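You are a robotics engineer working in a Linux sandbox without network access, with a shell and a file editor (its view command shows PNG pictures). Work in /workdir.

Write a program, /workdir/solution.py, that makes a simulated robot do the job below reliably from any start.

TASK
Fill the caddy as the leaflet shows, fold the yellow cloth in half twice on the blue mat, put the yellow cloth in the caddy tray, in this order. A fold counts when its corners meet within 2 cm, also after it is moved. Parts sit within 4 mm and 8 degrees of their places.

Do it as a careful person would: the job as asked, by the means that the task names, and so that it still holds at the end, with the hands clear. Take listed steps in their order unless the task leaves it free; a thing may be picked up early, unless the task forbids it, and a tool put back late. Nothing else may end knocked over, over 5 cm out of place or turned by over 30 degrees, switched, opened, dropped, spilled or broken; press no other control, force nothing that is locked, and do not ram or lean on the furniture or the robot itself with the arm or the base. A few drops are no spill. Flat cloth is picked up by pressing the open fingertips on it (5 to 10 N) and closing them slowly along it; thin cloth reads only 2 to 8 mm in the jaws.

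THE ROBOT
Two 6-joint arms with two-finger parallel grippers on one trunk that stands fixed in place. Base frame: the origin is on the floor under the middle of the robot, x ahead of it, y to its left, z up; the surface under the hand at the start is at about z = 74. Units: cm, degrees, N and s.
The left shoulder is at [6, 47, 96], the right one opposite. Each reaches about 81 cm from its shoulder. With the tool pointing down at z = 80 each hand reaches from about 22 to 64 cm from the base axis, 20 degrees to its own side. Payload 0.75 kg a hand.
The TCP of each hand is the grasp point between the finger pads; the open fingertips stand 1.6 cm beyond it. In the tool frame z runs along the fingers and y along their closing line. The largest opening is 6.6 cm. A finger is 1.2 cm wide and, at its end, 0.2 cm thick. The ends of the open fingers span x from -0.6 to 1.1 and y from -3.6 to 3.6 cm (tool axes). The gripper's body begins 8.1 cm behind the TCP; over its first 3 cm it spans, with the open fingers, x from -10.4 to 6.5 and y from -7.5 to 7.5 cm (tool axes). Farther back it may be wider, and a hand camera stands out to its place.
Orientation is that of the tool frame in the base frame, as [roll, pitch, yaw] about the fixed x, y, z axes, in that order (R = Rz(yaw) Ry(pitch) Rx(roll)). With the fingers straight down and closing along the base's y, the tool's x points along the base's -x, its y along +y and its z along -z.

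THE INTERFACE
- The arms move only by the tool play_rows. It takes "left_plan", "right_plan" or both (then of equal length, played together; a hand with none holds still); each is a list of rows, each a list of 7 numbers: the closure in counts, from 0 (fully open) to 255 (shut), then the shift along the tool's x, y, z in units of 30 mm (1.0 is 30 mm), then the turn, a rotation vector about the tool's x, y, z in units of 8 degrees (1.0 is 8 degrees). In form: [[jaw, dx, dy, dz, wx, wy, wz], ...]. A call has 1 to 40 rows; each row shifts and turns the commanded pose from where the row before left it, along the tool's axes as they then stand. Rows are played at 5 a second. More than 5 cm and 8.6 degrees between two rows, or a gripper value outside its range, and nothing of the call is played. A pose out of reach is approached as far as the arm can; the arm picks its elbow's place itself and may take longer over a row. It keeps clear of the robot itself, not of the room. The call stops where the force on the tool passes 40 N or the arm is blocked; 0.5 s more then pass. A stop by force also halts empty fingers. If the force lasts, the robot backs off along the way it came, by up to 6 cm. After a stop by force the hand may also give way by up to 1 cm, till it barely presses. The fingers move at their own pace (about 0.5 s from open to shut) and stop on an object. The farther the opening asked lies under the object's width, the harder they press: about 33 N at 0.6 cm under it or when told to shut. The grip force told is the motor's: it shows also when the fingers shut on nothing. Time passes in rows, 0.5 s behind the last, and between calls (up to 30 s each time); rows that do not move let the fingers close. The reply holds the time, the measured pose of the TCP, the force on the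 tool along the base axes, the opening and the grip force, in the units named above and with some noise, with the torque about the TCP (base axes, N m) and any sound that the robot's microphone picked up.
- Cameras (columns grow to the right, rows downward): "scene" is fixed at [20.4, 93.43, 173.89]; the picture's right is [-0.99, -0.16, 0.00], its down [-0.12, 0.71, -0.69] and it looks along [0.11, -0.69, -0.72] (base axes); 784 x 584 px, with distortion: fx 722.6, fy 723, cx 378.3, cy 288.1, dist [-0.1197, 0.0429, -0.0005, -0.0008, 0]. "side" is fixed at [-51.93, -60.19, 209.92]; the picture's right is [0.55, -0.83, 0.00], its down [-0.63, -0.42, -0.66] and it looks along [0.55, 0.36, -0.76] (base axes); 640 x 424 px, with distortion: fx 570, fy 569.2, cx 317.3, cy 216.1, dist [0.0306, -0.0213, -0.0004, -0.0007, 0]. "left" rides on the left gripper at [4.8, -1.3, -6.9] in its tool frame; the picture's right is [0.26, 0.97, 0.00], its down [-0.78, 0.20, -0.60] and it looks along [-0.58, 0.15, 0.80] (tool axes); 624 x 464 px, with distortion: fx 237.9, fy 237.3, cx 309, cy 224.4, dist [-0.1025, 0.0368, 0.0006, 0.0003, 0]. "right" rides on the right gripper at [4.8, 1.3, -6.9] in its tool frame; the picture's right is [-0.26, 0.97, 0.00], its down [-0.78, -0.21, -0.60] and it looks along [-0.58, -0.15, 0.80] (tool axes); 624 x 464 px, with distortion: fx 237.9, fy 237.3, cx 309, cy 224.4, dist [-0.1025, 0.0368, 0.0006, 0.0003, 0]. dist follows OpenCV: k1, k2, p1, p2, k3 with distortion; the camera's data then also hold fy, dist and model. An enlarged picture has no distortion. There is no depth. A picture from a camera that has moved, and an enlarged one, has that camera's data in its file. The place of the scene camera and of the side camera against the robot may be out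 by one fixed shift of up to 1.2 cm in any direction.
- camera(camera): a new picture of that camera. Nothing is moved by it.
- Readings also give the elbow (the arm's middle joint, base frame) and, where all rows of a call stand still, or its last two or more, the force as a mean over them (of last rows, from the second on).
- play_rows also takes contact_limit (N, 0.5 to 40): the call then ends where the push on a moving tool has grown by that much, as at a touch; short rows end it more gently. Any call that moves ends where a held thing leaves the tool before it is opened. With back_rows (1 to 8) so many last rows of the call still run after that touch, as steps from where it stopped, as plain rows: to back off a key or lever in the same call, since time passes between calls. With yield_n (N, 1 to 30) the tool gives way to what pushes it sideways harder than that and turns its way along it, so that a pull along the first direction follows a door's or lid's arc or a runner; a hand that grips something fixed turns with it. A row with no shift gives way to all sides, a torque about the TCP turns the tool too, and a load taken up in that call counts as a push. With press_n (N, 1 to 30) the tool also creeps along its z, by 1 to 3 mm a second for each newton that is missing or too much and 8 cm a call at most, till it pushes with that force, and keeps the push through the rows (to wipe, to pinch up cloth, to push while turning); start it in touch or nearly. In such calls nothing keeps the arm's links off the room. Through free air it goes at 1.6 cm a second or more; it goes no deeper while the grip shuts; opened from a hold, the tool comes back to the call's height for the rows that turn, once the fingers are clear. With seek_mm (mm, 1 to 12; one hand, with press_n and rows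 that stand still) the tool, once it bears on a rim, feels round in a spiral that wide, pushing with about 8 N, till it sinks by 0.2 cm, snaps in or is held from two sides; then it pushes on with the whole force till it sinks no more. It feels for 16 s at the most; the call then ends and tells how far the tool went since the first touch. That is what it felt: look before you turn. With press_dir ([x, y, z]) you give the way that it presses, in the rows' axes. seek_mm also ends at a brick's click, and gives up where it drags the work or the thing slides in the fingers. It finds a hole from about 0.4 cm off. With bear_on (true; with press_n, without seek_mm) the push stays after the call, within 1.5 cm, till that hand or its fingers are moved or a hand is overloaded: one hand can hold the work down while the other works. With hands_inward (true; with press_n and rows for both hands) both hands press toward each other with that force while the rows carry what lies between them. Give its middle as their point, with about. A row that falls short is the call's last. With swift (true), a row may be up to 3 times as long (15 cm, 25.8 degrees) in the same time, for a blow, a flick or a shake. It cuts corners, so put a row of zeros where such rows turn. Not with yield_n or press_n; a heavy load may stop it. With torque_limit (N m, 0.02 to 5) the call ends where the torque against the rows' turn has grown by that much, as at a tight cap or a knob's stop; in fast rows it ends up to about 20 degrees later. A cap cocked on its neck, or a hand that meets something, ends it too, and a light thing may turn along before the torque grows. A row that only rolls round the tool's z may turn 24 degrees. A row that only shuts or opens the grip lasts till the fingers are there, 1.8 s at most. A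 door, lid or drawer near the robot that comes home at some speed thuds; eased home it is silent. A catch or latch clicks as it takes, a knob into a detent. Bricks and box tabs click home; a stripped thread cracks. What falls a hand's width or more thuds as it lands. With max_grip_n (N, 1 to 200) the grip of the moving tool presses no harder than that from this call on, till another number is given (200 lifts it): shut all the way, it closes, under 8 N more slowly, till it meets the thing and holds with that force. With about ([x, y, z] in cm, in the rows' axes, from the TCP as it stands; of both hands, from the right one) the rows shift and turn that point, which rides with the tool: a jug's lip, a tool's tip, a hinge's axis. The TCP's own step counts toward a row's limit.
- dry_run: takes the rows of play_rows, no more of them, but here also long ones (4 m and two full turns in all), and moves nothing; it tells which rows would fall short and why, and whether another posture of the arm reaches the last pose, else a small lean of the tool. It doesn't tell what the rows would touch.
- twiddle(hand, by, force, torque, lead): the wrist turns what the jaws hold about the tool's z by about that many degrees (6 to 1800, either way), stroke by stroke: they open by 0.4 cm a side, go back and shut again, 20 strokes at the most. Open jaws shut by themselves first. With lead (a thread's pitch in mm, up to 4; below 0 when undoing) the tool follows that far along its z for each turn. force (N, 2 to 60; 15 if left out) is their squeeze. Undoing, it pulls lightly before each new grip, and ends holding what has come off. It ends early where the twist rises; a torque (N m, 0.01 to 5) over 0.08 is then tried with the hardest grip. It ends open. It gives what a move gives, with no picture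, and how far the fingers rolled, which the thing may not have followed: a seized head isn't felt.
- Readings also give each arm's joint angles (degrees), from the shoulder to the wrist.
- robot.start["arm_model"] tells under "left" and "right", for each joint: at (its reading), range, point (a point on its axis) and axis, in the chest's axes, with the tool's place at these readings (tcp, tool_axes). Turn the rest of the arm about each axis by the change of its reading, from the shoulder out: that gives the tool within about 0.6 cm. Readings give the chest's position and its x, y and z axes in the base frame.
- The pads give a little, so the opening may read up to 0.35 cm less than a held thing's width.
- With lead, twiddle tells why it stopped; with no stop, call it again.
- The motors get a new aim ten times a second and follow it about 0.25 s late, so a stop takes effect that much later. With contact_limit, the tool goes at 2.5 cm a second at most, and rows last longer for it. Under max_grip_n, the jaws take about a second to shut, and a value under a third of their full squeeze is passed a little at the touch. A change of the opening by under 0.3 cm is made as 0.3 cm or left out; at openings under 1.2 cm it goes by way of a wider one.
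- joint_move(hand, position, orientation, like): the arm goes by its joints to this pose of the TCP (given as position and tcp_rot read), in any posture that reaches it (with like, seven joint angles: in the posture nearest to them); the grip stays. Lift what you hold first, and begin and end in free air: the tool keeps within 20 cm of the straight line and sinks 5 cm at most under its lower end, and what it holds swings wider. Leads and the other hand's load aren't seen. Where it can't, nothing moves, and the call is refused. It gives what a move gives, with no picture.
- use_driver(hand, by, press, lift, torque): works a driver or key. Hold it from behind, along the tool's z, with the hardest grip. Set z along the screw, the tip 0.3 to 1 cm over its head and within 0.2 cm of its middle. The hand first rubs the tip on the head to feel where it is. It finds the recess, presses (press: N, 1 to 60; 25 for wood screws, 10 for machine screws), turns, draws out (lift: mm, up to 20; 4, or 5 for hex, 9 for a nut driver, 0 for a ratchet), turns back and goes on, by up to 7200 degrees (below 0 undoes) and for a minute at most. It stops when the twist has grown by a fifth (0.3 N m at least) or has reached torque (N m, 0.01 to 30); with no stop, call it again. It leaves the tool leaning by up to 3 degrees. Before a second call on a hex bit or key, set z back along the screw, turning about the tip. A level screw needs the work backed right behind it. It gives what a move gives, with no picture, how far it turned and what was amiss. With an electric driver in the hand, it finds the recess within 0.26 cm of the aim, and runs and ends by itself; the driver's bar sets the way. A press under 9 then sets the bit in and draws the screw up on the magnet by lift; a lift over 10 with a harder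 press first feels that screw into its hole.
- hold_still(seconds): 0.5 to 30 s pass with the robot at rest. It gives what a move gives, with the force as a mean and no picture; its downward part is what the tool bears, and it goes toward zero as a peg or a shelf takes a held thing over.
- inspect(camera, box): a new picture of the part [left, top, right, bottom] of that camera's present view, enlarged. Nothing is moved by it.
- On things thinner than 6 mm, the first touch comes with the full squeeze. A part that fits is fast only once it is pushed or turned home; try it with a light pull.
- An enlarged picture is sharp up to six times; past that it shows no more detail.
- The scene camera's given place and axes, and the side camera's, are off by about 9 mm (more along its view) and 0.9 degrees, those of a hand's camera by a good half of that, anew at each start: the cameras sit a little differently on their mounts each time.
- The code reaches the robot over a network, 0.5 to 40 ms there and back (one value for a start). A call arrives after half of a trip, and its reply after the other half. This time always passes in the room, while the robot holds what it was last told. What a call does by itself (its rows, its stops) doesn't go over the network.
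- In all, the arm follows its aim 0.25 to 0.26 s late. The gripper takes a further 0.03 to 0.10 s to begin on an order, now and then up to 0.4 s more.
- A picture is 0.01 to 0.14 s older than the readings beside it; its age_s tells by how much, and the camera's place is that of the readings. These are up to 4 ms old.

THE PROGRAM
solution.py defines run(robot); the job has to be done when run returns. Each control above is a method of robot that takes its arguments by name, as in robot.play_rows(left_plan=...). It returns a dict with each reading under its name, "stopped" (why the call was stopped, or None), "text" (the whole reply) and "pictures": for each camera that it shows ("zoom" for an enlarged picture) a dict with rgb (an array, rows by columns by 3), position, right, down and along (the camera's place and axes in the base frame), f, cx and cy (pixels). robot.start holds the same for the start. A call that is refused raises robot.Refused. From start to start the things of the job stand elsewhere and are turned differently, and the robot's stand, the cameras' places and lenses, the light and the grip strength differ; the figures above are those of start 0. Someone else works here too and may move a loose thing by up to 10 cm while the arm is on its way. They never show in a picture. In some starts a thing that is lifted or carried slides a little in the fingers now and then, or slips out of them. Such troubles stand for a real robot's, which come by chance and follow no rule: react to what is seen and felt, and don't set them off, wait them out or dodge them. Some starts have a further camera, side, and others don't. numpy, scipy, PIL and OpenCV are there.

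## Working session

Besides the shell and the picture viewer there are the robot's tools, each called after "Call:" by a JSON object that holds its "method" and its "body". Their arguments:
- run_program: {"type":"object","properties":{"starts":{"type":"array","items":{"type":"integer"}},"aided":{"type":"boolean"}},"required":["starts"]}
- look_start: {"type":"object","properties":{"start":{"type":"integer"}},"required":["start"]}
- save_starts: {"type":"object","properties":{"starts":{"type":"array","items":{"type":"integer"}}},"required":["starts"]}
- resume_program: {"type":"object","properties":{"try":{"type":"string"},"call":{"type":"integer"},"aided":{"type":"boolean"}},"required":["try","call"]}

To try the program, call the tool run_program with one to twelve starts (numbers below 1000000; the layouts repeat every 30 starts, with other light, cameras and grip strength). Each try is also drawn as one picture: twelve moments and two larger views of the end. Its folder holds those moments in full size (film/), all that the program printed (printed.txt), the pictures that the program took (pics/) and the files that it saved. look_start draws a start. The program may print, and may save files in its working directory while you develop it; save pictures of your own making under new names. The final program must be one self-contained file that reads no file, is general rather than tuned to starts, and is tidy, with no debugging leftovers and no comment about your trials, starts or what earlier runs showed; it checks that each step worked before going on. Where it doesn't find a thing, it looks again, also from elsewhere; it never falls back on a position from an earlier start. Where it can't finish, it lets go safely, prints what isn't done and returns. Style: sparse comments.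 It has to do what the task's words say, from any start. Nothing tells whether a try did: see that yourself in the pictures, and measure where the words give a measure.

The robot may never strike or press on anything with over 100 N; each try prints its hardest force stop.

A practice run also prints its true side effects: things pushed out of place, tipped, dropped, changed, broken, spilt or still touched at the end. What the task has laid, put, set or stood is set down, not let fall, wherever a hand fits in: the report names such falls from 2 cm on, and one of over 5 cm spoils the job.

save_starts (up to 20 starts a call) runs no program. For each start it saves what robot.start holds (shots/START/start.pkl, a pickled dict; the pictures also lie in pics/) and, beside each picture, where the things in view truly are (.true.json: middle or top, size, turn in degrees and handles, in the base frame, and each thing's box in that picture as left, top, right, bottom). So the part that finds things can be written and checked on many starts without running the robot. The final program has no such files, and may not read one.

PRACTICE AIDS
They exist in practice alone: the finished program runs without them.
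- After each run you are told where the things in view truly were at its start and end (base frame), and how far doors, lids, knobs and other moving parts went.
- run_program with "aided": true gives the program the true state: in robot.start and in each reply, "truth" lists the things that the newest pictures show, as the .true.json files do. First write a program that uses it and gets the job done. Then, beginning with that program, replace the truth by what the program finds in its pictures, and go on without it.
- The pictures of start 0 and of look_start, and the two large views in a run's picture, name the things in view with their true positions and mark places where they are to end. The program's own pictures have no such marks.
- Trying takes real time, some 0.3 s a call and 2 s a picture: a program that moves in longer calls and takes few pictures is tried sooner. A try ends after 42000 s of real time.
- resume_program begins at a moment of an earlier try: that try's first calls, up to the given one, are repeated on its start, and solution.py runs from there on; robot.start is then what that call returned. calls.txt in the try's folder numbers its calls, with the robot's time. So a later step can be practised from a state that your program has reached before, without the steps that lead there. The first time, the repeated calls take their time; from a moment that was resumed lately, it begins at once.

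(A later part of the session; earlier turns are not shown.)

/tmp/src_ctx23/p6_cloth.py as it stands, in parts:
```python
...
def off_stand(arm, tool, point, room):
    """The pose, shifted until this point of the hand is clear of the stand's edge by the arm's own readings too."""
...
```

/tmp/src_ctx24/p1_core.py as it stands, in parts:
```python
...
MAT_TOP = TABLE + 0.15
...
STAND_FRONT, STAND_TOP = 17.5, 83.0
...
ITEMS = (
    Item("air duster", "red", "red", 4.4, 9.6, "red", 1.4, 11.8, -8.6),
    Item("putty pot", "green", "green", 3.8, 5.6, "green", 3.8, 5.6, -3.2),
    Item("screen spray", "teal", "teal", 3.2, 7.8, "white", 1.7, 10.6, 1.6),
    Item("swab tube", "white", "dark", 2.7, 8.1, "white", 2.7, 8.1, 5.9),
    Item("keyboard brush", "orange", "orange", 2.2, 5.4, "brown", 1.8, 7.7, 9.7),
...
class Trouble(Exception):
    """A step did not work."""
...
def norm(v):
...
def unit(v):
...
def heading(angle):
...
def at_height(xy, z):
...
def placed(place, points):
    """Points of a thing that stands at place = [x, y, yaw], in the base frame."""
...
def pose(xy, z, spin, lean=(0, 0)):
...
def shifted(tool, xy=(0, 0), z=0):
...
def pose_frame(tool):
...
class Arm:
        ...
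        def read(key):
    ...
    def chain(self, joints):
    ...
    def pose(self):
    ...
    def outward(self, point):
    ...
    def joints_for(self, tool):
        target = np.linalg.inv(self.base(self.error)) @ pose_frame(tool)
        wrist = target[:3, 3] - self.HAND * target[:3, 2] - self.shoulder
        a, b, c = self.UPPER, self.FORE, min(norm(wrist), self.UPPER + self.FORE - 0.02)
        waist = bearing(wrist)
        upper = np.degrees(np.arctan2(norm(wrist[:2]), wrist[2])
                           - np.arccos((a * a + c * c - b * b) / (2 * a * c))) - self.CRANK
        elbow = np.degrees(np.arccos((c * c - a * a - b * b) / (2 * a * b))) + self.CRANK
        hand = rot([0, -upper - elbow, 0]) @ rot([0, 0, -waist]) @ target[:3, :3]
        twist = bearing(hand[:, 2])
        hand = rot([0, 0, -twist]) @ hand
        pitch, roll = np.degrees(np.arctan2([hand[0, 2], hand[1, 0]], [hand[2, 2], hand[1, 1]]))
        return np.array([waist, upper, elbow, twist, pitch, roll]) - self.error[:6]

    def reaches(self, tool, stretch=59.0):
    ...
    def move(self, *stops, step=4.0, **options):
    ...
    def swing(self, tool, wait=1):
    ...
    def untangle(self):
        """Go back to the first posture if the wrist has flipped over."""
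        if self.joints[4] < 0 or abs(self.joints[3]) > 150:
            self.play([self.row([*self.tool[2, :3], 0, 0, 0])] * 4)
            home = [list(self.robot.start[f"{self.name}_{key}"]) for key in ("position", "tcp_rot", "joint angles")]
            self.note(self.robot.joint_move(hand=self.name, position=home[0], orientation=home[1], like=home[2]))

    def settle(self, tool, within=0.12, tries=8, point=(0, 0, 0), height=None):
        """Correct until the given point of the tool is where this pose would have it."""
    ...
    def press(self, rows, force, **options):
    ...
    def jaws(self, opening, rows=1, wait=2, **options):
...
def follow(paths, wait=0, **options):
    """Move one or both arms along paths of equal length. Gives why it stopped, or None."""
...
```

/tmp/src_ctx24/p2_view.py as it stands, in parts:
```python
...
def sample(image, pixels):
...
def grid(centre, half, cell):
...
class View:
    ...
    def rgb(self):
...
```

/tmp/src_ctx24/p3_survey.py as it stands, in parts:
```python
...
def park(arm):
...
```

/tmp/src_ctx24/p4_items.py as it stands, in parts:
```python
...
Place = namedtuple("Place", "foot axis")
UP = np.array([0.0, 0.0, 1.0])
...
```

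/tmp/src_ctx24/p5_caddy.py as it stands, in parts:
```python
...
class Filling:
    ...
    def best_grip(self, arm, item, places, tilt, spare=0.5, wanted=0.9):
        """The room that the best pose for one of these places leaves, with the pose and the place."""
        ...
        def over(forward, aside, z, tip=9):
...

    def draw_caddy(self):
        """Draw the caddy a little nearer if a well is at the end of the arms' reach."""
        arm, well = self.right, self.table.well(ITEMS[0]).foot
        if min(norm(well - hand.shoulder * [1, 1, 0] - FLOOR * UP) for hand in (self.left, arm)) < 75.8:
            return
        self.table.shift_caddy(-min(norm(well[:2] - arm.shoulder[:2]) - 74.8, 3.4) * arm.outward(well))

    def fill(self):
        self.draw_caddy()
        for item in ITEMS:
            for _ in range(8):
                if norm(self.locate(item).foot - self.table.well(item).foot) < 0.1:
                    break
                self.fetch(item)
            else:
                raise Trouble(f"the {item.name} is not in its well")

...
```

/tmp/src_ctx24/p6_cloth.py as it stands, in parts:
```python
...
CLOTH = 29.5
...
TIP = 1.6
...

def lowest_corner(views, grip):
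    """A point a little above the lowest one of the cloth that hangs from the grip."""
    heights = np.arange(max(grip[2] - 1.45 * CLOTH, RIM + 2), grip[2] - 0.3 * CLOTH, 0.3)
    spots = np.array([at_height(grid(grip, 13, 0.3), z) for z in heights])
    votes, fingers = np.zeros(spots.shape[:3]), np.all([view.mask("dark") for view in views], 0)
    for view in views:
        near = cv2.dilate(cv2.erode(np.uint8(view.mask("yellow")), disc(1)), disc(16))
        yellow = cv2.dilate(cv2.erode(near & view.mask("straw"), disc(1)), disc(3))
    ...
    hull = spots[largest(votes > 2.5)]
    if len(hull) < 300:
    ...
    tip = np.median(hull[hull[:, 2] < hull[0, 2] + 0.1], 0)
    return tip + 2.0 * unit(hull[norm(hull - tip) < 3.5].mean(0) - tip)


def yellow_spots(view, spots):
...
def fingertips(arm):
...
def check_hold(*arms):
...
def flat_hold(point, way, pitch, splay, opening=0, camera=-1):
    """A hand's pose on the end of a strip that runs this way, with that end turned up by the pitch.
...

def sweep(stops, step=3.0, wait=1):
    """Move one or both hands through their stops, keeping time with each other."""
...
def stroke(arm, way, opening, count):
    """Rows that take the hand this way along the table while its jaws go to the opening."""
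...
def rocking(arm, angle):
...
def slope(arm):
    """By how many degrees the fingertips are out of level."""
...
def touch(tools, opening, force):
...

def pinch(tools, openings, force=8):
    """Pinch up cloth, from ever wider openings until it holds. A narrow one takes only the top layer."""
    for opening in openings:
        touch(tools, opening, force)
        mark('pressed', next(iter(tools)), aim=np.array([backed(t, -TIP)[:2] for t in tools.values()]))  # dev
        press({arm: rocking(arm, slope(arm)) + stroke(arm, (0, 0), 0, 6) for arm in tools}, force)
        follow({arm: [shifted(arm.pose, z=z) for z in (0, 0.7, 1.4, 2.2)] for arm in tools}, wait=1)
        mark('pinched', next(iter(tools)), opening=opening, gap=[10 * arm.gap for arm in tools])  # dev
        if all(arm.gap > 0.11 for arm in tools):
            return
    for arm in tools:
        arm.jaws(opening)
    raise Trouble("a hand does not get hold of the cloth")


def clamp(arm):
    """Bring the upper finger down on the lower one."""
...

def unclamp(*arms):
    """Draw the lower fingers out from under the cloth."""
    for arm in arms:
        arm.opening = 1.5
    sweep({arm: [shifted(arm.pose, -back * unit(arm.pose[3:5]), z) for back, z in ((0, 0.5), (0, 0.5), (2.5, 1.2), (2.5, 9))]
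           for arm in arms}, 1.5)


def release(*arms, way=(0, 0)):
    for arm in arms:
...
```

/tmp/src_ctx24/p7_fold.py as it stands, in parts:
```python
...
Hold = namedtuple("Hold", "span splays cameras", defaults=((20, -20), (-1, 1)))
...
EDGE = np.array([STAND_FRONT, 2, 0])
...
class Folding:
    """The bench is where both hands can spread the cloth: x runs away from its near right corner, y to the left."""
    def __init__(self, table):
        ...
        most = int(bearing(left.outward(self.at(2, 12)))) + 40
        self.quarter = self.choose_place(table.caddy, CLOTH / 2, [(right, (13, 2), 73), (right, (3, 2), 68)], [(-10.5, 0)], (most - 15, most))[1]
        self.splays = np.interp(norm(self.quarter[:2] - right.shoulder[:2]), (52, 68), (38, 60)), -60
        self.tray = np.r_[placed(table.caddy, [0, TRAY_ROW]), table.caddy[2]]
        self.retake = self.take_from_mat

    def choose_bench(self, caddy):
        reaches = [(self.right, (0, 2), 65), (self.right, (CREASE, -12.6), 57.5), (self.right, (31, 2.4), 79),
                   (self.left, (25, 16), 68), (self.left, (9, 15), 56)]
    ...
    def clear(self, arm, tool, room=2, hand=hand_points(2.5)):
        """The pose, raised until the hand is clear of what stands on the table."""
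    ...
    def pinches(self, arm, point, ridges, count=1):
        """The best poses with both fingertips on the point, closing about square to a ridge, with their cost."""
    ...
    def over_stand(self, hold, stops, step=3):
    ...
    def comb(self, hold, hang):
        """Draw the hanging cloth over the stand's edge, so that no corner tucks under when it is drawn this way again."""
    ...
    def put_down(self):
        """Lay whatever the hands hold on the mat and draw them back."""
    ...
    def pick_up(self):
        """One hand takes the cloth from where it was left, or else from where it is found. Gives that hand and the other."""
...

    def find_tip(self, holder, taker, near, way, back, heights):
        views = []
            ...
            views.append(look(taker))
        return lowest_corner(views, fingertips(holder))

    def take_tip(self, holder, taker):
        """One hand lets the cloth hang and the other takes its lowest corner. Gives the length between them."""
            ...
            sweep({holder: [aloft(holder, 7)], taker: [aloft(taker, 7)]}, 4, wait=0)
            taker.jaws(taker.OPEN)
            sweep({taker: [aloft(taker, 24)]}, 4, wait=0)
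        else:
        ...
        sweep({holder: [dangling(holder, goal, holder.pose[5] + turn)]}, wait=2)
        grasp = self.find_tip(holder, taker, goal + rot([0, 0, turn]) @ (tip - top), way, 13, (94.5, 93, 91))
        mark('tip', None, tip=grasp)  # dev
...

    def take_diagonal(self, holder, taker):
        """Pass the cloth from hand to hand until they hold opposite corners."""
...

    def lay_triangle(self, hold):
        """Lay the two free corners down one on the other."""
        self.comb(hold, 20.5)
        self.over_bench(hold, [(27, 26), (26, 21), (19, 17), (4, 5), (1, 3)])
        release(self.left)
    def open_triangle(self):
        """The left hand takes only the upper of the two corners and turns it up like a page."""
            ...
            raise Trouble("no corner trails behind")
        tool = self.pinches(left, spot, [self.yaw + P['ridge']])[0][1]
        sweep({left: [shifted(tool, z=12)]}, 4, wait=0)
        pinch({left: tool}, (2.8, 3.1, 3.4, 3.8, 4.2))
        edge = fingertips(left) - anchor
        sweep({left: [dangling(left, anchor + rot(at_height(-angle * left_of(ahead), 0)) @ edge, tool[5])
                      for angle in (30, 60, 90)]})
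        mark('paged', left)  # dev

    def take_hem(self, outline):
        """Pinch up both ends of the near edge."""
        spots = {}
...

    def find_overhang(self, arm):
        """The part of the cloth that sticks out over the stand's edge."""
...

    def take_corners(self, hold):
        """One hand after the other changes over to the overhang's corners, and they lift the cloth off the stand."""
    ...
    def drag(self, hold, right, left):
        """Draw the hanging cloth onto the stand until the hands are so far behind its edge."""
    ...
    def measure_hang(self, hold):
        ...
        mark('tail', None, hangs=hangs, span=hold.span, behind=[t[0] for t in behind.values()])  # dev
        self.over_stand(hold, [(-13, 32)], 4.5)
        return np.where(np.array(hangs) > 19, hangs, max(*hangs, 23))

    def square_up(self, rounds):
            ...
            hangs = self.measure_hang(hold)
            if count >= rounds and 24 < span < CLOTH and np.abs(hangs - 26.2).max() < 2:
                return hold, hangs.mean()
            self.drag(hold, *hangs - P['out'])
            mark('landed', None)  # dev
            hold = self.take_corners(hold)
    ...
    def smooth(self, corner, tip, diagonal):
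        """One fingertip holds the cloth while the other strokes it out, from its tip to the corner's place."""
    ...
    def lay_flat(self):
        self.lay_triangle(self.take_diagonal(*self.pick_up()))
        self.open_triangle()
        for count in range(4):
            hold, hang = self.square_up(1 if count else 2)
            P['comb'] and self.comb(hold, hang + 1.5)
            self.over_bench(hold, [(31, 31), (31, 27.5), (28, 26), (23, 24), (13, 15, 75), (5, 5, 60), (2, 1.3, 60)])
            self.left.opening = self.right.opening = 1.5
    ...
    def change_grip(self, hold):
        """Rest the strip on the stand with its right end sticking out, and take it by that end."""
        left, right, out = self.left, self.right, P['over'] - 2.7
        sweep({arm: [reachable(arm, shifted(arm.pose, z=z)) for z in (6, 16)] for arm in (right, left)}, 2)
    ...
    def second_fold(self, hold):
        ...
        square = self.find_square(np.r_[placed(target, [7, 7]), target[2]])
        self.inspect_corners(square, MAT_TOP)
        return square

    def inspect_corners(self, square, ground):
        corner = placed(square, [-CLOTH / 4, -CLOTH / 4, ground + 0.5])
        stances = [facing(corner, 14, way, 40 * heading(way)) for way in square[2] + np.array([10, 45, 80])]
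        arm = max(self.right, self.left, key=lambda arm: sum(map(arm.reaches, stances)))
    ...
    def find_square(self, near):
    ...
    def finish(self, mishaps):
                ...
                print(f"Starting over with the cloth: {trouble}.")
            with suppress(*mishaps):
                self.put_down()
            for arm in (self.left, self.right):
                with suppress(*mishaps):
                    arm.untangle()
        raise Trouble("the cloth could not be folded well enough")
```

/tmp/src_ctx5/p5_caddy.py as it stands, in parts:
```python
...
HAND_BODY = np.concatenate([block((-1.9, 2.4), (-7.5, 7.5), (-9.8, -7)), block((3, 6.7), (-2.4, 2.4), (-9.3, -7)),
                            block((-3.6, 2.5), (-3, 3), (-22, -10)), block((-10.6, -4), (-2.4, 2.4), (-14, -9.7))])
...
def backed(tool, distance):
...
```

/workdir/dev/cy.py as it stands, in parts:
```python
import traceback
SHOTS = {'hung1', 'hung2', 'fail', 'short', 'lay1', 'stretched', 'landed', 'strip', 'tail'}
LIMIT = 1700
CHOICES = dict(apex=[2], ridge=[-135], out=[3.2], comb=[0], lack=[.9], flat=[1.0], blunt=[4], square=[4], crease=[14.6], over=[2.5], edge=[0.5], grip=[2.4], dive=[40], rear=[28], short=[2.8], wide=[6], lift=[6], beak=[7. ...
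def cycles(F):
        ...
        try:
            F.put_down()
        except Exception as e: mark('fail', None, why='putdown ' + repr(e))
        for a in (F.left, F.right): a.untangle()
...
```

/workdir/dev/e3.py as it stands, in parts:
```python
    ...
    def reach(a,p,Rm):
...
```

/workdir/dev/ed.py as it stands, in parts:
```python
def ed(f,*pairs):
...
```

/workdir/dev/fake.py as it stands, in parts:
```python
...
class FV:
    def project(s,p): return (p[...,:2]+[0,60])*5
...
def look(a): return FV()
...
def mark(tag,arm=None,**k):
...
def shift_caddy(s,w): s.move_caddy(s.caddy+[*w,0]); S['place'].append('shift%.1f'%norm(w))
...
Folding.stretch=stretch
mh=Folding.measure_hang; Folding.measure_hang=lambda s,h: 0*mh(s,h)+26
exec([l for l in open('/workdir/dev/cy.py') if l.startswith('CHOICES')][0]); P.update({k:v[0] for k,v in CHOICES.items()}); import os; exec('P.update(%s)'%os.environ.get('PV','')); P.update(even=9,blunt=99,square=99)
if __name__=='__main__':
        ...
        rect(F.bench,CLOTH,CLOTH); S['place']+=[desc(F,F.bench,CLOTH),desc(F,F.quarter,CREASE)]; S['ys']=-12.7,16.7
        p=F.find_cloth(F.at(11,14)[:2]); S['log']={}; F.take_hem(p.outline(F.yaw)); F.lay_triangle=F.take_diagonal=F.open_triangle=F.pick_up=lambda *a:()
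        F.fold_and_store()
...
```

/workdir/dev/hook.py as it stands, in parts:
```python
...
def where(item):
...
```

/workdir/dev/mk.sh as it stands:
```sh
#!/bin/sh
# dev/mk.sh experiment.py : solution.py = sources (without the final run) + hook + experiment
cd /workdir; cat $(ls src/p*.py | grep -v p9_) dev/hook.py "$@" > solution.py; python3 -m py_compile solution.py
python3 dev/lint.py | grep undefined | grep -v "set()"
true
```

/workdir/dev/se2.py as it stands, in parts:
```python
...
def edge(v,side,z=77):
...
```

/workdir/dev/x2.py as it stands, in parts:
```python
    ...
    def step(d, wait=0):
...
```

```bash
cd /workdir && python3 - <<'E'
exec(open('dev/ed.py').read())
ed('src/p1_core.py',
"min(norm(wrist), self.UPPER + self.FORE - 0.02)","min(norm(wrist), self.UPPER + self.FORE - 0.2)",
'''"""Go back to the first posture if the wrist has flipped over."""
        if self.joints[4] < 0 or abs(self.joints[3]) > 150:''','''"""Go back to the first posture if the elbow is straight or the wrist has flipped over."""
        if self.joints[2] < 15 or self.joints[4] < 0 or abs(self.joints[3]) > 150:''')
ed('src/p5_caddy.py',
('    def draw_caddy','    def fill'),'''    def draw_caddy(self):
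        """Draw the caddy nearer if the farthest well is at the end of the arms' reach."""
        item, well = ITEMS[0], self.table.well(ITEMS[0]).foot
        way = -self.right.outward(well)
        for distance, arm, tilt in product(np.arange(0, 9, 0.5), (self.right, self.left), range(12, 53, 8)):
            if self.best_grip(arm, item, [Place(well + at_height(distance * way, 0), UP)], tilt)[0] > 0:
                return self.table.shift_caddy((distance + 0.5) * way) if distance else None

''')
ed('src/p6_cloth.py',
'''def lowest_corner(views, grip):
    """A point a little above the lowest one of the cloth that hangs from the grip."""''','''def lowest_corner(views, grip, depth):
    """A point so far above the lowest one of the cloth that hangs from the grip."""''',
"tip + 2.0 * unit","tip + depth * unit",
'def sweep(','''def off_stand(arm, tool, point):
    """The shift that keeps this point of the hand clear of the stand's edge by the arm's own readings too."""
    off = (arm.chain(arm.joints_for(tool)) @ np.linalg.inv(pose_frame(tool)) @ [*point, 1])[:3] - [STAND_FRONT, 0, STAND_TOP]
    normal = np.array([1, 0, 0] if off[2] < 0.2 else [0.88, 0, 0.47])
    return np.r_[max(0.65 - off @ normal, 0) * normal, 0, 0, 0]


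def sweep(''',
('def pinch(','def clamp('),'''def pinch(tools, openings, force=8):
    """Pinch up cloth, from ever wider openings until it holds. A narrow one takes only the top layer."""
    for count, opening in enumerate(openings, 1):
        touch(tools, opening, force)
        mark('pressed', None, aim=np.array([backed(t, -TIP)[:2] for t in tools.values()]))  # dev
        press({arm: rocking(arm, slope(arm)) + stroke(arm, (0, 0), 0, 6) for arm in tools}, force)
        follow({arm: [shifted(arm.pose, z=z) for z in (0, 0.7, 1.4, 2.2)] for arm in tools}, wait=1)
        mark('pinched', None, opening=opening, gap=[10 * arm.gap for arm in tools])  # dev
        if all(0.11 < arm.gap < (0.6 if count < len(openings) else 1.5) for arm in tools):
            return
    for arm in tools:
        arm.jaws(opening)
    raise Trouble("a hand does not get hold of the cloth")


''',
('def unclamp(','def release('),'''def unclamp(*arms):
    """Draw the lower fingers out from under the cloth, while the upper ones lay it flat."""
    for arm in arms:
        arm.opening = 1.5
    way = ((0, 0.5), (0, 0.5), (2.5, 1.2), (2.5, 9)) if P['pat'] == 0 else ((0, 0.4), (0, 0.4), (2, 0.1), (4, -0.1), (4, 9))
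    sweep({arm: [shifted(arm.pose, -back * unit(arm.pose[3:5]), z) for back, z in way] for arm in arms}, 1.5)


''')
ed('src/p7_fold.py',
"[(-10.5, 0)], (most - 15, most))[1]","[(-10.5, 0), (-9, -9)], (most - 15, most))[1]",
'''        self.retake = self.take_from_mat

    def choose_bench''','''        self.retake = self.take_from_mat
        self.brinks = {arm: self.find_brink(arm) for arm in (right, left)}

    def choose_bench''',
"def find_tip(self, holder, taker, near, way, back, heights):","def find_tip(self, holder, taker, near, way, back, heights, depth=2):",
"lowest_corner(views, fingertips(holder))","lowest_corner(views, fingertips(holder), depth)",
"def take_tip(self, holder, taker):","def take_tip(self, holder, taker, depth):",
"            taker.jaws(taker.OPEN)\n","            check_hold(holder)\n            taker.jaws(taker.OPEN)\n",
"(94.5, 93, 91))","(94.5, 93, 91), depth)",
('    def take_diagonal','    def lay_triangle'),'''    def unfold(self):
        """Pass the cloth from hand to hand until they hold opposite corners, and go on to neighbouring ones."""
        (holder, taker), cornered = self.pick_up(), False
        for count in range(8):
            length = self.take_tip(holder, taker, 2 + 0.3 * (count % 4))
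            if taker.gap < 0.05:
                continue
            if cornered and length > 28:
                self.lay_triangle(Hold(min(length + 2, 36)))
                with suppress(Trouble):
                    return self.open_triangle()
                mark('closed', None)  # dev
                release(self.left)
                park(self.left)
                holder, taker = self.left, self.right
            holder, taker, cornered = taker, holder, True
        raise Trouble("the cloth does not hang open")

''',
'''        self.comb(hold, 20.5)
''','''        self.over_stand(Hold(24), [(15, 26)], 4.5)
        self.comb(hold, 20.5)
''',
('''        tool = self.pinches(left, spot, [self.yaw + P['ridge']])[0][1]''','        edge = fingertips(left) - anchor'),'''        tool = self.pinches(left, spot, [self.yaw + P['ridge']])[0][1]
        sweep({left: [shifted(tool, z=12)]}, 4, wait=0)
        for back, opening in (0, 2.8), (1, 2.9), (-0.5, 3.1), (1.6, 3.3):
            with suppress(Trouble):
                for _ in range(2):
                    if left.gap > 0.6:
                        pinch({left: shifted(tool, -back * ahead)}, [opening])
        if left.gap > 0.29:
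            raise Trouble("the upper corner does not come up alone")
''',
('    def find_overhang','    def take_corners'),'''    def survey_stand(self, arm):
        arm.opening = arm.OPEN
        arm.swing(flat_hold(placed(EDGE, [5, 15 * arm.side, STAND_TOP + 20]), 0, 90, 0, 0, arm.side))
        return look(arm)

    def find_brink(self, arm):
        """How much farther out than expected this arm sees the stand's front, dark against the floor."""
        park(self.left)
        spots = at_height(grid(EDGE[:2] + [0.45, 0], 9, 0.05)[::5, 156:-156], STAND_TOP - 6)
        view = self.survey_stand(arm)
        light = np.clip(sample(view.rgb.max(-1), view.project(spots)), 90, 140).mean(0)
        steps = ndimage.gaussian_filter1d(light, 2, order=1)
        mark('brink', None, x=spots[0, steps.argmax(), 0] - spots[..., 0].mean(), step=steps.max())  # dev
        return spots[0, steps.argmax(), 0] - spots[..., 0].mean() if steps.max() > 1 else 0

    def find_overhang(self, arm):
        """The part of the cloth that sticks out over the stand's edge."""
        spots = yellow_spots(self.survey_stand(arm), at_height(grid(EDGE[:2] + [28.7, 0], 30, 0.15)[:, :60], STAND_TOP))
        if (spots[:, 0] > STAND_FRONT).sum() < 60:
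            raise Trouble("the cloth does not stick out over the stand")
        return spots

    def take_corner(self, arm, splay, camera):
        """Get the lower finger under the overhang's corner on this arm's side and clamp it."""
        def aim(x, z, low, slant):
            point = [STAND_FRONT + self.brinks[arm] + x, y - inset * arm.side, STAND_TOP + z]
            tool = flat_hold(point, 0, 180 + 18 * low, splay - low * (slant * arm.side + splay), arm.OPEN, camera)
            return tool, off_stand(arm, tool, point)

        def stop(x, z, low):
            return self.clear(arm, sum(aim(x, z, low, slant)), 0.4, HAND_BODY)

        for inset, gap in (P['grip'], 0.6), (P['grip'] - 0.7, 0.3), (P['grip'] + 0.8, 0.4):
            spots = self.find_overhang(arm)
            y = np.percentile(spots[:, 1], 50 + 49.7 * arm.side)
            out = min(spots[np.abs(spots[:, 1] - y) < 4, 0].max() - STAND_FRONT, 3.5)
            slants = [s for s in (range(-20, 31, 5) if camera == arm.side else [30]) if arm.reaches(aim(5, -4, 1, s)[0], 60)]
            if not slants:
                raise Trouble(f"the {arm.name} hand does not reach the overhang")
            slant = min(slants, key=lambda s: aim(gap, -3, 1, s)[1][0] + abs(s - 15) / 120)
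            arm.swing(stop(7, 8, 0.5), wait=0)
            with suppress(Trouble):
                sweep({arm: [stop(7, -2, 1)]})
                front = np.insert(grid((y - 3 * arm.side, STAND_TOP - 4), 4.5, 0.15), 0, STAND_FRONT + out, -1)
                droop = STAND_TOP - yellow_spots(look(arm), front)[:, 2].min(initial=STAND_TOP)
                under, tip = -np.clip(droop + 1.2, 4, 6.3), max(np.hypot(out - self.brinks[arm], droop) - 3, P['edge'])
                mark('end', None, y=y, out=out, droop=droop, slant=slant, shift=aim(gap, -3, 1, slant)[1][0])  # dev
                sweep({arm: [stop(5, under, 1), stop(gap, under, 1)]}, 2, wait=0)
                sweep({arm: [stop(gap + 0.4, -2, 1), stop(1.6, -0.3, 1), stop(1.6, 0.6, 0.8), stop(1.6, 0.8, 0), stop(tip, 1, 0)]}, 0.8)
                arm.settle(stop(tip - 0.2, 1, 0), 0.25, 2, height=0.4)
                arm.move(stop(tip, 0.55, 0))
                clamp(arm)
                mark('shut', None, gap=10 * arm.gap, hand=arm.name)  # dev
                return check_hold(arm)
            arm.jaws(arm.OPEN)
            arm.move(shifted(arm.pose, (6, 0)), shifted(arm.pose, (6, 0), 12))
        raise Trouble(f"the {arm.name} hand does not get hold of a corner")

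''',
'''        self.over_stand(hold, [(-13, 32)], 4.5)
        return np.where(np.array(hangs) > 19, hangs, max(*hangs, 23))''','''        return np.array(hangs)''',
('''            if count >= rounds and 24 < span''',"            mark('landed'"),'''            if hangs.min() < 19 and hangs.max() < 24:
                self.over_stand(hold, [(-13, 32)], 4.5)
                raise Trouble("the cloth does not hang open")
            hangs = np.where(hangs > 19, hangs, hangs.max())
            if count >= rounds and 24 < span < CLOTH and np.abs(hangs - 26.2).max() < 2:
                self.over_stand(hold, [(-13, 32)], 4.5)
                return hold, hangs.mean()
            P['heel'] = np.random.rand() < 0.5  # dev
            self.over_stand(hold, [(x, hangs.mean() - z) for x, z in ((-6, 5), (4, 6), (7, 2))] if P['heel'] else [(-13, 32)], 4)
            self.drag(hold, *hangs - P['out'] - list(self.brinks.values()))
''',
'''        self.lay_triangle(self.take_diagonal(*self.pick_up()))
        self.open_triangle()
''','''        self.unfold()
''',
"            P['comb'] and self.comb(hold, hang + 1.5)\n","",
"P['over'] - 2.7","P['over'] - 2.7 + self.brinks[self.right]",
'''        self.inspect_corners(square, MAT_TOP)
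        return square''','''        self.inspect_corners(square, MAT_TOP)
        corner = placed(square, [-CLOTH / 4, -CLOTH / 4])
        self.smooth(corner, corner, heading(square[2] - 135))
        square = self.find_square(square)
        self.inspect_corners(square, MAT_TOP)
        return square''',
'''            with suppress(*mishaps):
                self.put_down()
            for arm in (self.left, self.right):
                with suppress(*mishaps):
                    arm.untangle()
''','''            for step in (self.left.untangle, self.right.untangle, self.put_down):
                with suppress(*mishaps):
                    step()
''')
ed('dev/cy.py',"        try:\n            F.put_down()","        try:\n            F.left.untangle(); F.right.untangle(); F.put_down()",
"flat=[1.0], blunt=[4]","pat=[0,1], flat=[1.3], blunt=[4]","short=[2.8]","short=[3.2]","aside=[2.5]","aside=[1.8]",
"'stretched', 'landed', 'strip', 'tail'}","'landed', 'strip', 'tail', 'closed'}")
ed('dev/fake.py',"F.lay_triangle=F.take_diagonal=F.open_triangle=F.pick_up=","F.unfold=","mh=Folding.measure_hang;","Folding.find_brink=lambda s,a:0\nmh=Folding.measure_hang;")
E
cat dev/rc.py | head -20; timeout 550 python3 dev/fake.py 0 4 12 13 14 23 28
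```

```text
exec(open('/workdir/dev/off.py').read())
exec(open('/workdir/dev/cy.py').read()); P={k:v[0] for k,v in CHOICES.items()}
def mark(*a,**k): pass
def layout(s):
    T=TR.load(s); rb=Rb(); rb.start=TR.start(s); L,R=Arm(rb,'left'),Arm(rb,'right')
    t=Table.__new__(Table); t.left,t.right=L,R; t.mat=np.r_[T['blue mat']['top'][:2],T['blue mat']['yaw']]; t.caddy=np.r_[T['caddy']['centre'][:2],T['caddy']['yaw']]
    t.places={}; t.places={i:t.well(i) for i in ITEMS}
    return Folding(t),L,R
def tilt(f):
    try: return '%2.0f'%norm(list(f().values())[0][3:5])
    except Trouble: return 'XX'
if __name__=='__main__':
  for s in range(30):
    F,L,R=layout(s); at=lambda x,y:F.at(x,y)[:2]; o=''
    for d in ((0,0),(3,0),(-3,0),(0,3)):
        o+=' '+tilt(lambda:F.both_reaching(*[([p+d[0]*F.ahead+d[1]*F.across,p],bearing(a.outward(p))-a.side*np.arange(0,61,10)) for a,p in ((R,at(2.7,2.7)),(L,at(26.8,26.8)))]))
    o+=' f1 '+tilt(lambda:F.both_reaching(([at(14.75,3)],[F.yaw+90]),([at(14.75,26.5)],[F.yaw-90])))
    o+=' p '+tilt(lambda:{0:F.reaching(L,[at(14.75,5.5)],[F.yaw-90],20)})+str(next(((sh,t) for sh in range(12) for t in range(40,61,5) if R.reaches(tilted(F.at(14.75,2.8-sh,4),F.yaw+90,t),59)),None))
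    t=rolled(F.at(7.5,14.75),F.yaw); o+=' f2 %.0f'%L.stretch(t)
    try: o+=' lay %s'%np.round(local(F.bench,F.choose_lay(F.yaw)))
0 31,3,-12/-2 34,5,-21/-2 >39,9,239(-25,-14) square:Rhigh-1.9 close:Rhigh-0.9 
4 shift9.0 27,12,-3/8 28,15,-5/4 >37,19,225(-26,-10) tail:Rdev-12.0 tail:Rshort-0.5 tail:Rhigh-0.9 square:Lhigh-2.9 close:Lhigh-2.9 
12 31,7,-3/2 35,7,-10/-2 >46,13,222(-26,-9) 
13 27,0,0/1 30,4,-30/-2 >32,3,259(-25,-14) square:Rhigh-2.9 close:Rhigh-2.9 
14 28,5,0/4 28,9,-16/-3 >30,10,260(-25,-14) hung1:Rjump-10.0 lay1:Rjump-10.0 square:Lhigh-2.9 close:Lhigh-2.9 
23 27,-1,0/2 30,3,-32/-3 >31,2,259(-25,-14) square:Rhigh-2.9 close:Rhigh-2.9 
28 shift7.0 33,9,-15/6 38,9,-11/3 >49,14,214(-26,-11) 
```

```bash
cd /workdir && dev/mk.sh dev/cy.py dev/y1.py; cat dev/cc.py dev/sc.py
```

```text
import sys
exec(open('/workdir/dev/ms.py').read().split("if __name__")[0])
def pairs(c):
    return min(([norm(c[a]-c[b]),norm(c[d]-c[e])] if (c[a,0]+c[b,0]-c[a,1]-c[b,1]>c[d,0]+c[e,0]-c[d,1]-c[e,1]) else [norm(c[d]-c[e]),norm(c[a]-c[b])] for a,b,d,e in ((0,1,2,3),(0,3,1,2))),key=max)
def spread(c): return norm(c[:,None]-c).max()
def runs(g):
    for run in sorted(sum((glob.glob('/workdir/runs/'+x+('' if '_' in x else '*')) for x in g.split(',')),[])):
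        yield run.split('start')[-1],pickle.load(open(run+'/log.pkl','rb'))['marks']
if __name__=='__main__':
  for n,ms in runs(sys.argv[1]):
    for cy in sorted({m['cycle'] for m in ms}):
        s=''
        for m in ms:
            if m['cycle']!=cy: continue
            t=m['tag']
            if t=='caught': s+='c'
            if t=='paged': s+='p'
            if t=='smoothed': s+=' %d/%.1f'%(m['area'],m['near'])
            if t in('lay1','strip'): s+=' %s(%.1f %.1f)'%(t[0].upper(),*pairs(m['c']))
            if t in('square','stored'): s+=' %s%.1f'%('Q' if t=='square' else 'T',spread(m['c']))
            if t=='fail': s+=' !'+m['why'].replace('the ','')[-34:].replace('\n',' ')
        if s: print('%s.%d'%(n,cy),s)
# stand rounds: measured hangs, true overhang corners, scoop results
exec(open('/workdir/dev/cc.py').read().split("if __name__=='__main__':\n  for n")[0])
for n,ms in runs(sys.argv[1]):
    s=''
    for m in ms:
        t=m['tag']; c=m['c']; f=c[np.argsort(c[:,0])[2:]]; f=f[np.argsort(f[:,1])]
        if t=='tail': s+='\n%s.%d v%d sp%.1f h%s true%s'%(n,m['cycle'],m['view'],m['span'],fmt(m['hangs']),fmt(f[:,0]-m['behind']))
        if t=='strip': s+='\n%s.%d v%d STRIP'%(n,m['cycle'],m['view'])
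        if t in('landed','strip'): s+=' at%s'%fmt(f[:,[0,2]]-[17.5,83])
        if t=='end': s+=' (%.1f,%.1f)'%(m['out'],m['droop'])
        if t=='shut': s+='%s%.1f'%(m['arm'][0].upper(),m['gap'])
        if t=='smoothed': s+=' => %d/%.1f'%(m['area'],m['near'])
    print(s,end='')
```

Call:
{"method": "run_program", "body": {"starts": [131,132,135,139,140,141,148,149,150,154,158,173], "aided": true}}

```text
start 131: the program ran to its end; ended at 335 s after 223 calls; force stops 0; side effects: none; picture: runs/136_start131/film.png
truly, at the start (base frame, cm): air duster middle [38.8, -24.4, 79.9], turned 76.0 degrees; putty pot middle [39.4, -8.6, 76.8], turned -136.0 degrees; screen spray middle [41.1, -0.7, 79.3], turned -78.0 degrees; swab tube middle [35.9, 2.3, 78.0], turned -124.0 degrees; keyboard brush middle [37.3, -17.9, 77.8], turned -148.0 degrees; yellow cloth middle [63.8, 25.8, 75.9], its own corners [[53.5, 27.2, 74.7], [58.4, 25.2, 74.4], [64.2, 15.4, 74.3], [68.6, 38.9, 74.4]], 29% lying open; blue mat top [56.0, 25.0, 74.2], turned -95.0 degrees; caddy tray top [54.7, -10.0, 74.4], turned -95.0 degrees
truly, at the end (base frame, cm): air duster middle [66.0, -5.5, 80.3], turned 38.0 degrees; putty pot middle [65.2, -10.7, 77.2], turned -84.0 degrees; screen spray middle [64.5, -15.4, 79.7], turned -135.0 degrees; swab tube middle [64.0, -19.8, 78.4], turned -130.0 degrees; keyboard brush middle [63.5, -23.6, 78.2], turned -80.0 degrees; yellow cloth middle [63.8, 25.8, 75.9], its own corners [[53.5, 27.2, 74.7], [58.4, 25.2, 74.4], [64.2, 15.4, 74.3], [68.6, 38.9, 74.4]], 29% lying open; blue mat top [56.0, 25.0, 74.2], turned -95.0 degrees; caddy tray top [51.5, -12.1, 74.4], turned -98.0 degrees; caddy middle [54.5, -12.5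, 75.5], turned -98.0 degrees; fan carton middle [53.7, 58.9, 75.2], turned -88.0 degrees; white spares box right front ear middle [49.8, 68.0, 74.1], turned to -0.0 degrees (shut 90.0, open 0.0)
truly, parts that move: white spares box right front ear turns from 90 (shut) to 0 (open) degrees: -0 at the start, -0 to -0 on the way, -0 at the end; white spares box right side turns from 90 (shut) to 0 (open) degrees: 0 at the start, 0 to 0 on the way, 0 at the end; white spares box right back ear turns from 90 (shut) to 0 (open) degrees: 0 at the start, 0 to 0 on the way, 0 at the end; white spares box right lid wing turns from 90 (shut) to 0 (open) degrees: 0 at the start, 0 to 0 on the way, 0 at the end; white spares box inner wall turns from 90 (shut) to 0 (open) degrees: 0 at the start, 0 to 0 on the way, 0 at the end; white spares box front wall turns from 90 (shut) to 0 (open) degrees: -0 at the start, -0 to -0 on the way, -0 at the end
find_brink(arm) for arm in (right, left)}
                        ~~~~~~~~~~~~~~~^^^^^
  File "solution.py", line 1838, in find_brink
    view = self.survey_stand(arm)
  File "solution.py", line 1831, in survey_stand
    arm.swing(flat_hold(placed(EDGE, [5, 15 * arm.side, STAND_TOP + 20]), 0, 90, 0, 0, arm.side))
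              ~~~~~~~~~^^^^^^^^^^^^^^^^^^^^^^^^^^^^^^^^^^^^^^^^^^^^^^^^^^^^^^^^^^^^^^^^^^^^^^^^^
  File "solution.py", line 1359, in flat_hold
    dive = np.interp(pitch, (25, 90, 180), (P['dive'], 0, -P['rear']))
                                            ~^^^^^^^^
KeyError: 'dive'

t 335.4 414

start 132: the program ran to its end; ended at 422 s after 276 calls; force stops 0; side effects: none; picture: runs/136_start132/film.png
truly, at the start (base frame, cm): air duster middle [40.7, -8.3, 79.9], turned -96.0 degrees; putty pot middle [39.6, -19.7, 76.8], turned -145.0 degrees; screen spray middle [46.5, -19.8, 79.3], turned -94.0 degrees; swab tube middle [37.3, -2.0, 78.0], turned -70.0 degrees; keyboard brush middle [49.3, -29.1, 77.8], turned 115.0 degrees; yellow cloth middle [55.2, 19.9, 76.4], its own corners [[45.2, 19.6, 75.2], [50.9, 16.1, 74.3], [63.8, 16.0, 74.4], [54.2, 28.5, 74.3]], 22% lying open; blue mat top [48.9, 23.2, 74.2], turned -77.0 degrees; caddy tray top [58.9, -10.4, 74.4], turned -77.0 degrees; caddy middle [61.8, -9.8, 75.5], turned -77.0 degrees
truly, at the end (base frame, cm): air duster middle [64.3, -3.6, 80.3], turned -105.0 degrees; putty pot middle [65.4, -8.8, 77.2], turned -102.0 degrees; screen spray middle [66.3, -13.7, 79.7], turned -60.0 degrees; swab tube middle [67.1, -17.8, 78.4], turned -41.0 degrees; keyboard brush middle [67.9, -21.6, 78.2], turned -108.0 degrees; yellow cloth middle [55.2, 19.9, 76.4], its own corners [[45.2, 19.6, 75.2], [50.9, 16.1, 74.3], [63.8, 16.0, 74.4], [54.2, 28.5, 74.3]], 22% lying open; blue mat top [48.9, 23.2, 74.2], turned -77.0 degrees; caddy tray top [52.9, -14.8, 74.4], turned -78.0 degrees; caddy middle [55.8, -14.2, 75.5], turned -78.0 degrees; fan carton middle [35.9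, 54.5, 75.2], turned -70.0 degrees; white spares box right front ear middle [29.4, 61.9, 74.1], turned to -0.0 degrees (shut 90.0, open 0.0); white spares box right side middle [38.9, 64.2, 74.1], turned to 0.0 degrees (shut 90.0, open 0.0); paste carton middle [47.5, 57.8, 75.1], turned 7.0 degrees; white spares box inner wall middle [22.0, 72.8, 74.1], turned to 0.0 degrees (shut 90.0, open 0.0); white spares box wall top middle [24.4, 73.4, 74.1], turned to -0.0 degrees (shut 90.0, open 0.0); white spares box front wall middle [26.8, 74.0, 74.1], turned to -0.0 degrees (shut 90.0, open 0.0)
truly, parts that move: white spares box right front ear turns from 90 (shut) to 0 (open) degrees: -0 at the start, -0 to -0 on the way, -0 at the end; white spares box right side turns from 90 (shut) to 0 (open) degrees: 0 at the start, 0 to 0 on the way, 0 at the end; white spares box right back ear turns from 90 (shut) to 0 (open) degrees: 0 at the start, 0 to 0 on the way, 0 at the end; white spares box right lid wing turns from 90 (shut) to 0 (open) degrees: 0 at the start, 0 to 0 on the way, 0 at the end; white spares box wall top turns from 90 (shut) to 0 (open) degrees: -0 at the start, -0 to -0 on the way, -0 at the end; white spares box inner wall turns from 90 (shut) to 0 (open) degrees: 0 at the start, 0 to 0 on the way, 0 at the end; white spares box front wall turns from 90 (shut) to 0 (open) degrees: -0 at the start, -0 to -0 on the way, -0 at the end; white spares box back wall turns from 90 (shut) to 0 (open) degrees: -0 at the start, -0 to -0 on the way, -0 at the end
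find_brink(arm) for arm in (right, left)}
                        ~~~~~~~~~~~~~~~^^^^^
  File "solution.py", line 1838, in find_brink
    view = self.survey_stand(arm)
  File "solution.py", line 1831, in survey_stand
    arm.swing(flat_hold(placed(EDGE, [5, 15 * arm.side, STAND_TOP + 20]), 0, 90, 0, 0, arm.side))
              ~~~~~~~~~^^^^^^^^^^^^^^^^^^^^^^^^^^^^^^^^^^^^^^^^^^^^^^^^^^^^^^^^^^^^^^^^^^^^^^^^^
  File "solution.py", line 1359, in flat_hold
    dive = np.interp(pitch, (25, 90, 180), (P['dive'], 0, -P['rear']))
                                            ~^^^^^^^^
KeyError: 'dive'

t 422.2 522

start 135: the program ran to its end; ended at 355 s after 242 calls; force stops 0; side effects: none; picture: runs/136_start135/film.png
truly, at the start (base frame, cm): air duster middle [27.4, -11.4, 79.9], turned 114.0 degrees; putty pot middle [27.3, -27.3, 76.8], turned 153.0 degrees; screen spray middle [22.8, -4.1, 79.3], turned 54.0 degrees; swab tube middle [30.2, -3.7, 78.0], turned -72.0 degrees; keyboard brush middle [30.9, -16.8, 77.8], turned 174.0 degrees; yellow cloth middle [46.3, 21.8, 76.1], its own corners [[36.4, 28.1, 75.2], [40.5, 21.7, 74.3], [50.5, 10.7, 74.3], [53.1, 32.8, 74.4]], 31% lying open; blue mat top [41.8, 21.2, 74.2], turned -85.0 degrees; caddy tray top [46.7, -13.5, 74.4], turned -85.0 degrees; caddy middle [49.7, -13.2, 75.5], turned -85.0 degrees
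truly, at the end (base frame, cm): air duster middle [58.7, -6.3, 80.3], turned 62.0 degrees; putty pot middle [58.7, -11.9, 77.2], turned 90.0 degrees; screen spray middle [58.9, -16.5, 79.7], turned -68.0 degrees; swab tube middle [58.9, -20.9, 78.4], turned -46.0 degrees; keyboard brush middle [59.1, -24.7, 78.2], turned -145.0 degrees; yellow cloth middle [46.3, 21.8, 76.1], its own corners [[36.4, 28.1, 75.2], [40.5, 21.7, 74.3], [50.5, 10.7, 74.3], [53.1, 32.8, 74.4]], 31% lying open; blue mat top [41.8, 21.2, 74.2], turned -85.0 degrees; caddy tray top [45.4, -15.3, 74.4], turned -89.0 degrees; caddy middle [48.4, -15.2, 75.5], turned -89.0 degrees; fan carton middle [33.5, 54.2, 75.2], turned -78.0 degrees; white spares box right front ear middle [28.1, 62.4, 74.1], turned to -0.0 degrees (shut 90.0, open 0.0); paste carton middle [45.4, 55.7, 75.1], turned -1.0 degrees; white spares box right side middle [37.9, 63.2, 74.1], turned to 0.0 degrees (shut 90.0, open 0.0); white spares box right back ear middle [47.3, 64.1, 74.1], turned to 0.0 degrees (shut 90.0, open 0.0); leaflet middle [76.6, 1.2, 87.3], turned -82.0 degrees; white spares box front wall middle [27.3, 74.7, 74.1], turned to -0.0 degrees (shut 90.0, open 0.0)
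truly, parts that move: white spares box right front ear turns from 90 (shut) to 0 (open) degrees: -0 at the start, -0 to -0 on the way, -0 at the end; white spares box right side turns from 90 (shut) to 0 (open) degrees: 0 at the start, 0 to 0 on the way, 0 at the end; white spares box right lid wing turns from 90 (shut) to 0 (open) degrees: 0 at the start, 0 to 0 on the way, 0 at the end; white spares box right back ear turns from 90 (shut) to 0 (open) degrees: 0 at the start, 0 to 0 on the way, 0 at the end; white spares box wall top turns from 90 (shut) to 0 (open) degrees: -0 at the start, -0 to -0 on the way, -0 at the end; white spares box inner wall turns from 90 (shut) to 0 (open) degrees: 0 at the start, 0 to 0 on the way, 0 at the end; white spares box front wall turns from 90 (shut) to 0 (open) degrees: -0 at the start, -0 to -0 on the way, -0 at the end
find_brink(arm) for arm in (right, left)}
                        ~~~~~~~~~~~~~~~^^^^^
  File "solution.py", line 1838, in find_brink
    view = self.survey_stand(arm)
  File "solution.py", line 1831, in survey_stand
    arm.swing(flat_hold(placed(EDGE, [5, 15 * arm.side, STAND_TOP + 20]), 0, 90, 0, 0, arm.side))
              ~~~~~~~~~^^^^^^^^^^^^^^^^^^^^^^^^^^^^^^^^^^^^^^^^^^^^^^^^^^^^^^^^^^^^^^^^^^^^^^^^^
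  File "solution.py", line 1359, in flat_hold
    dive = np.interp(pitch, (25, 90, 180), (P['dive'], 0, -P['rear']))
                                            ~^^^^^^^^
KeyError: 'dive'

t 355.2 449

start 139: the program ran to its end; ended at 363 s after 248 calls; force stops 0; side effects: none; picture: runs/136_start139/film.png
truly, at the start (base frame, cm): air duster middle [46.7, -25.0, 79.9], turned 103.0 degrees; putty pot middle [41.8, -10.4, 76.8], turned 51.0 degrees; screen spray middle [43.7, -31.7, 79.3], turned 7.0 degrees; swab tube middle [35.2, -10.0, 78.0], turned 130.0 degrees; keyboard brush middle [57.4, -30.9, 77.8], turned -156.0 degrees; yellow cloth middle [56.0, 23.4, 76.4], its own corners [[46.8, 25.6, 75.9], [49.8, 22.4, 74.5], [61.0, 13.8, 74.3], [55.2, 33.3, 74.3]], 23% lying open; blue mat top [49.1, 19.9, 74.2], turned -77.0 degrees; caddy tray top [58.8, -13.8, 74.4], turned -77.0 degrees; caddy middle [61.7, -13.1, 75.5], turned -77.0 degrees
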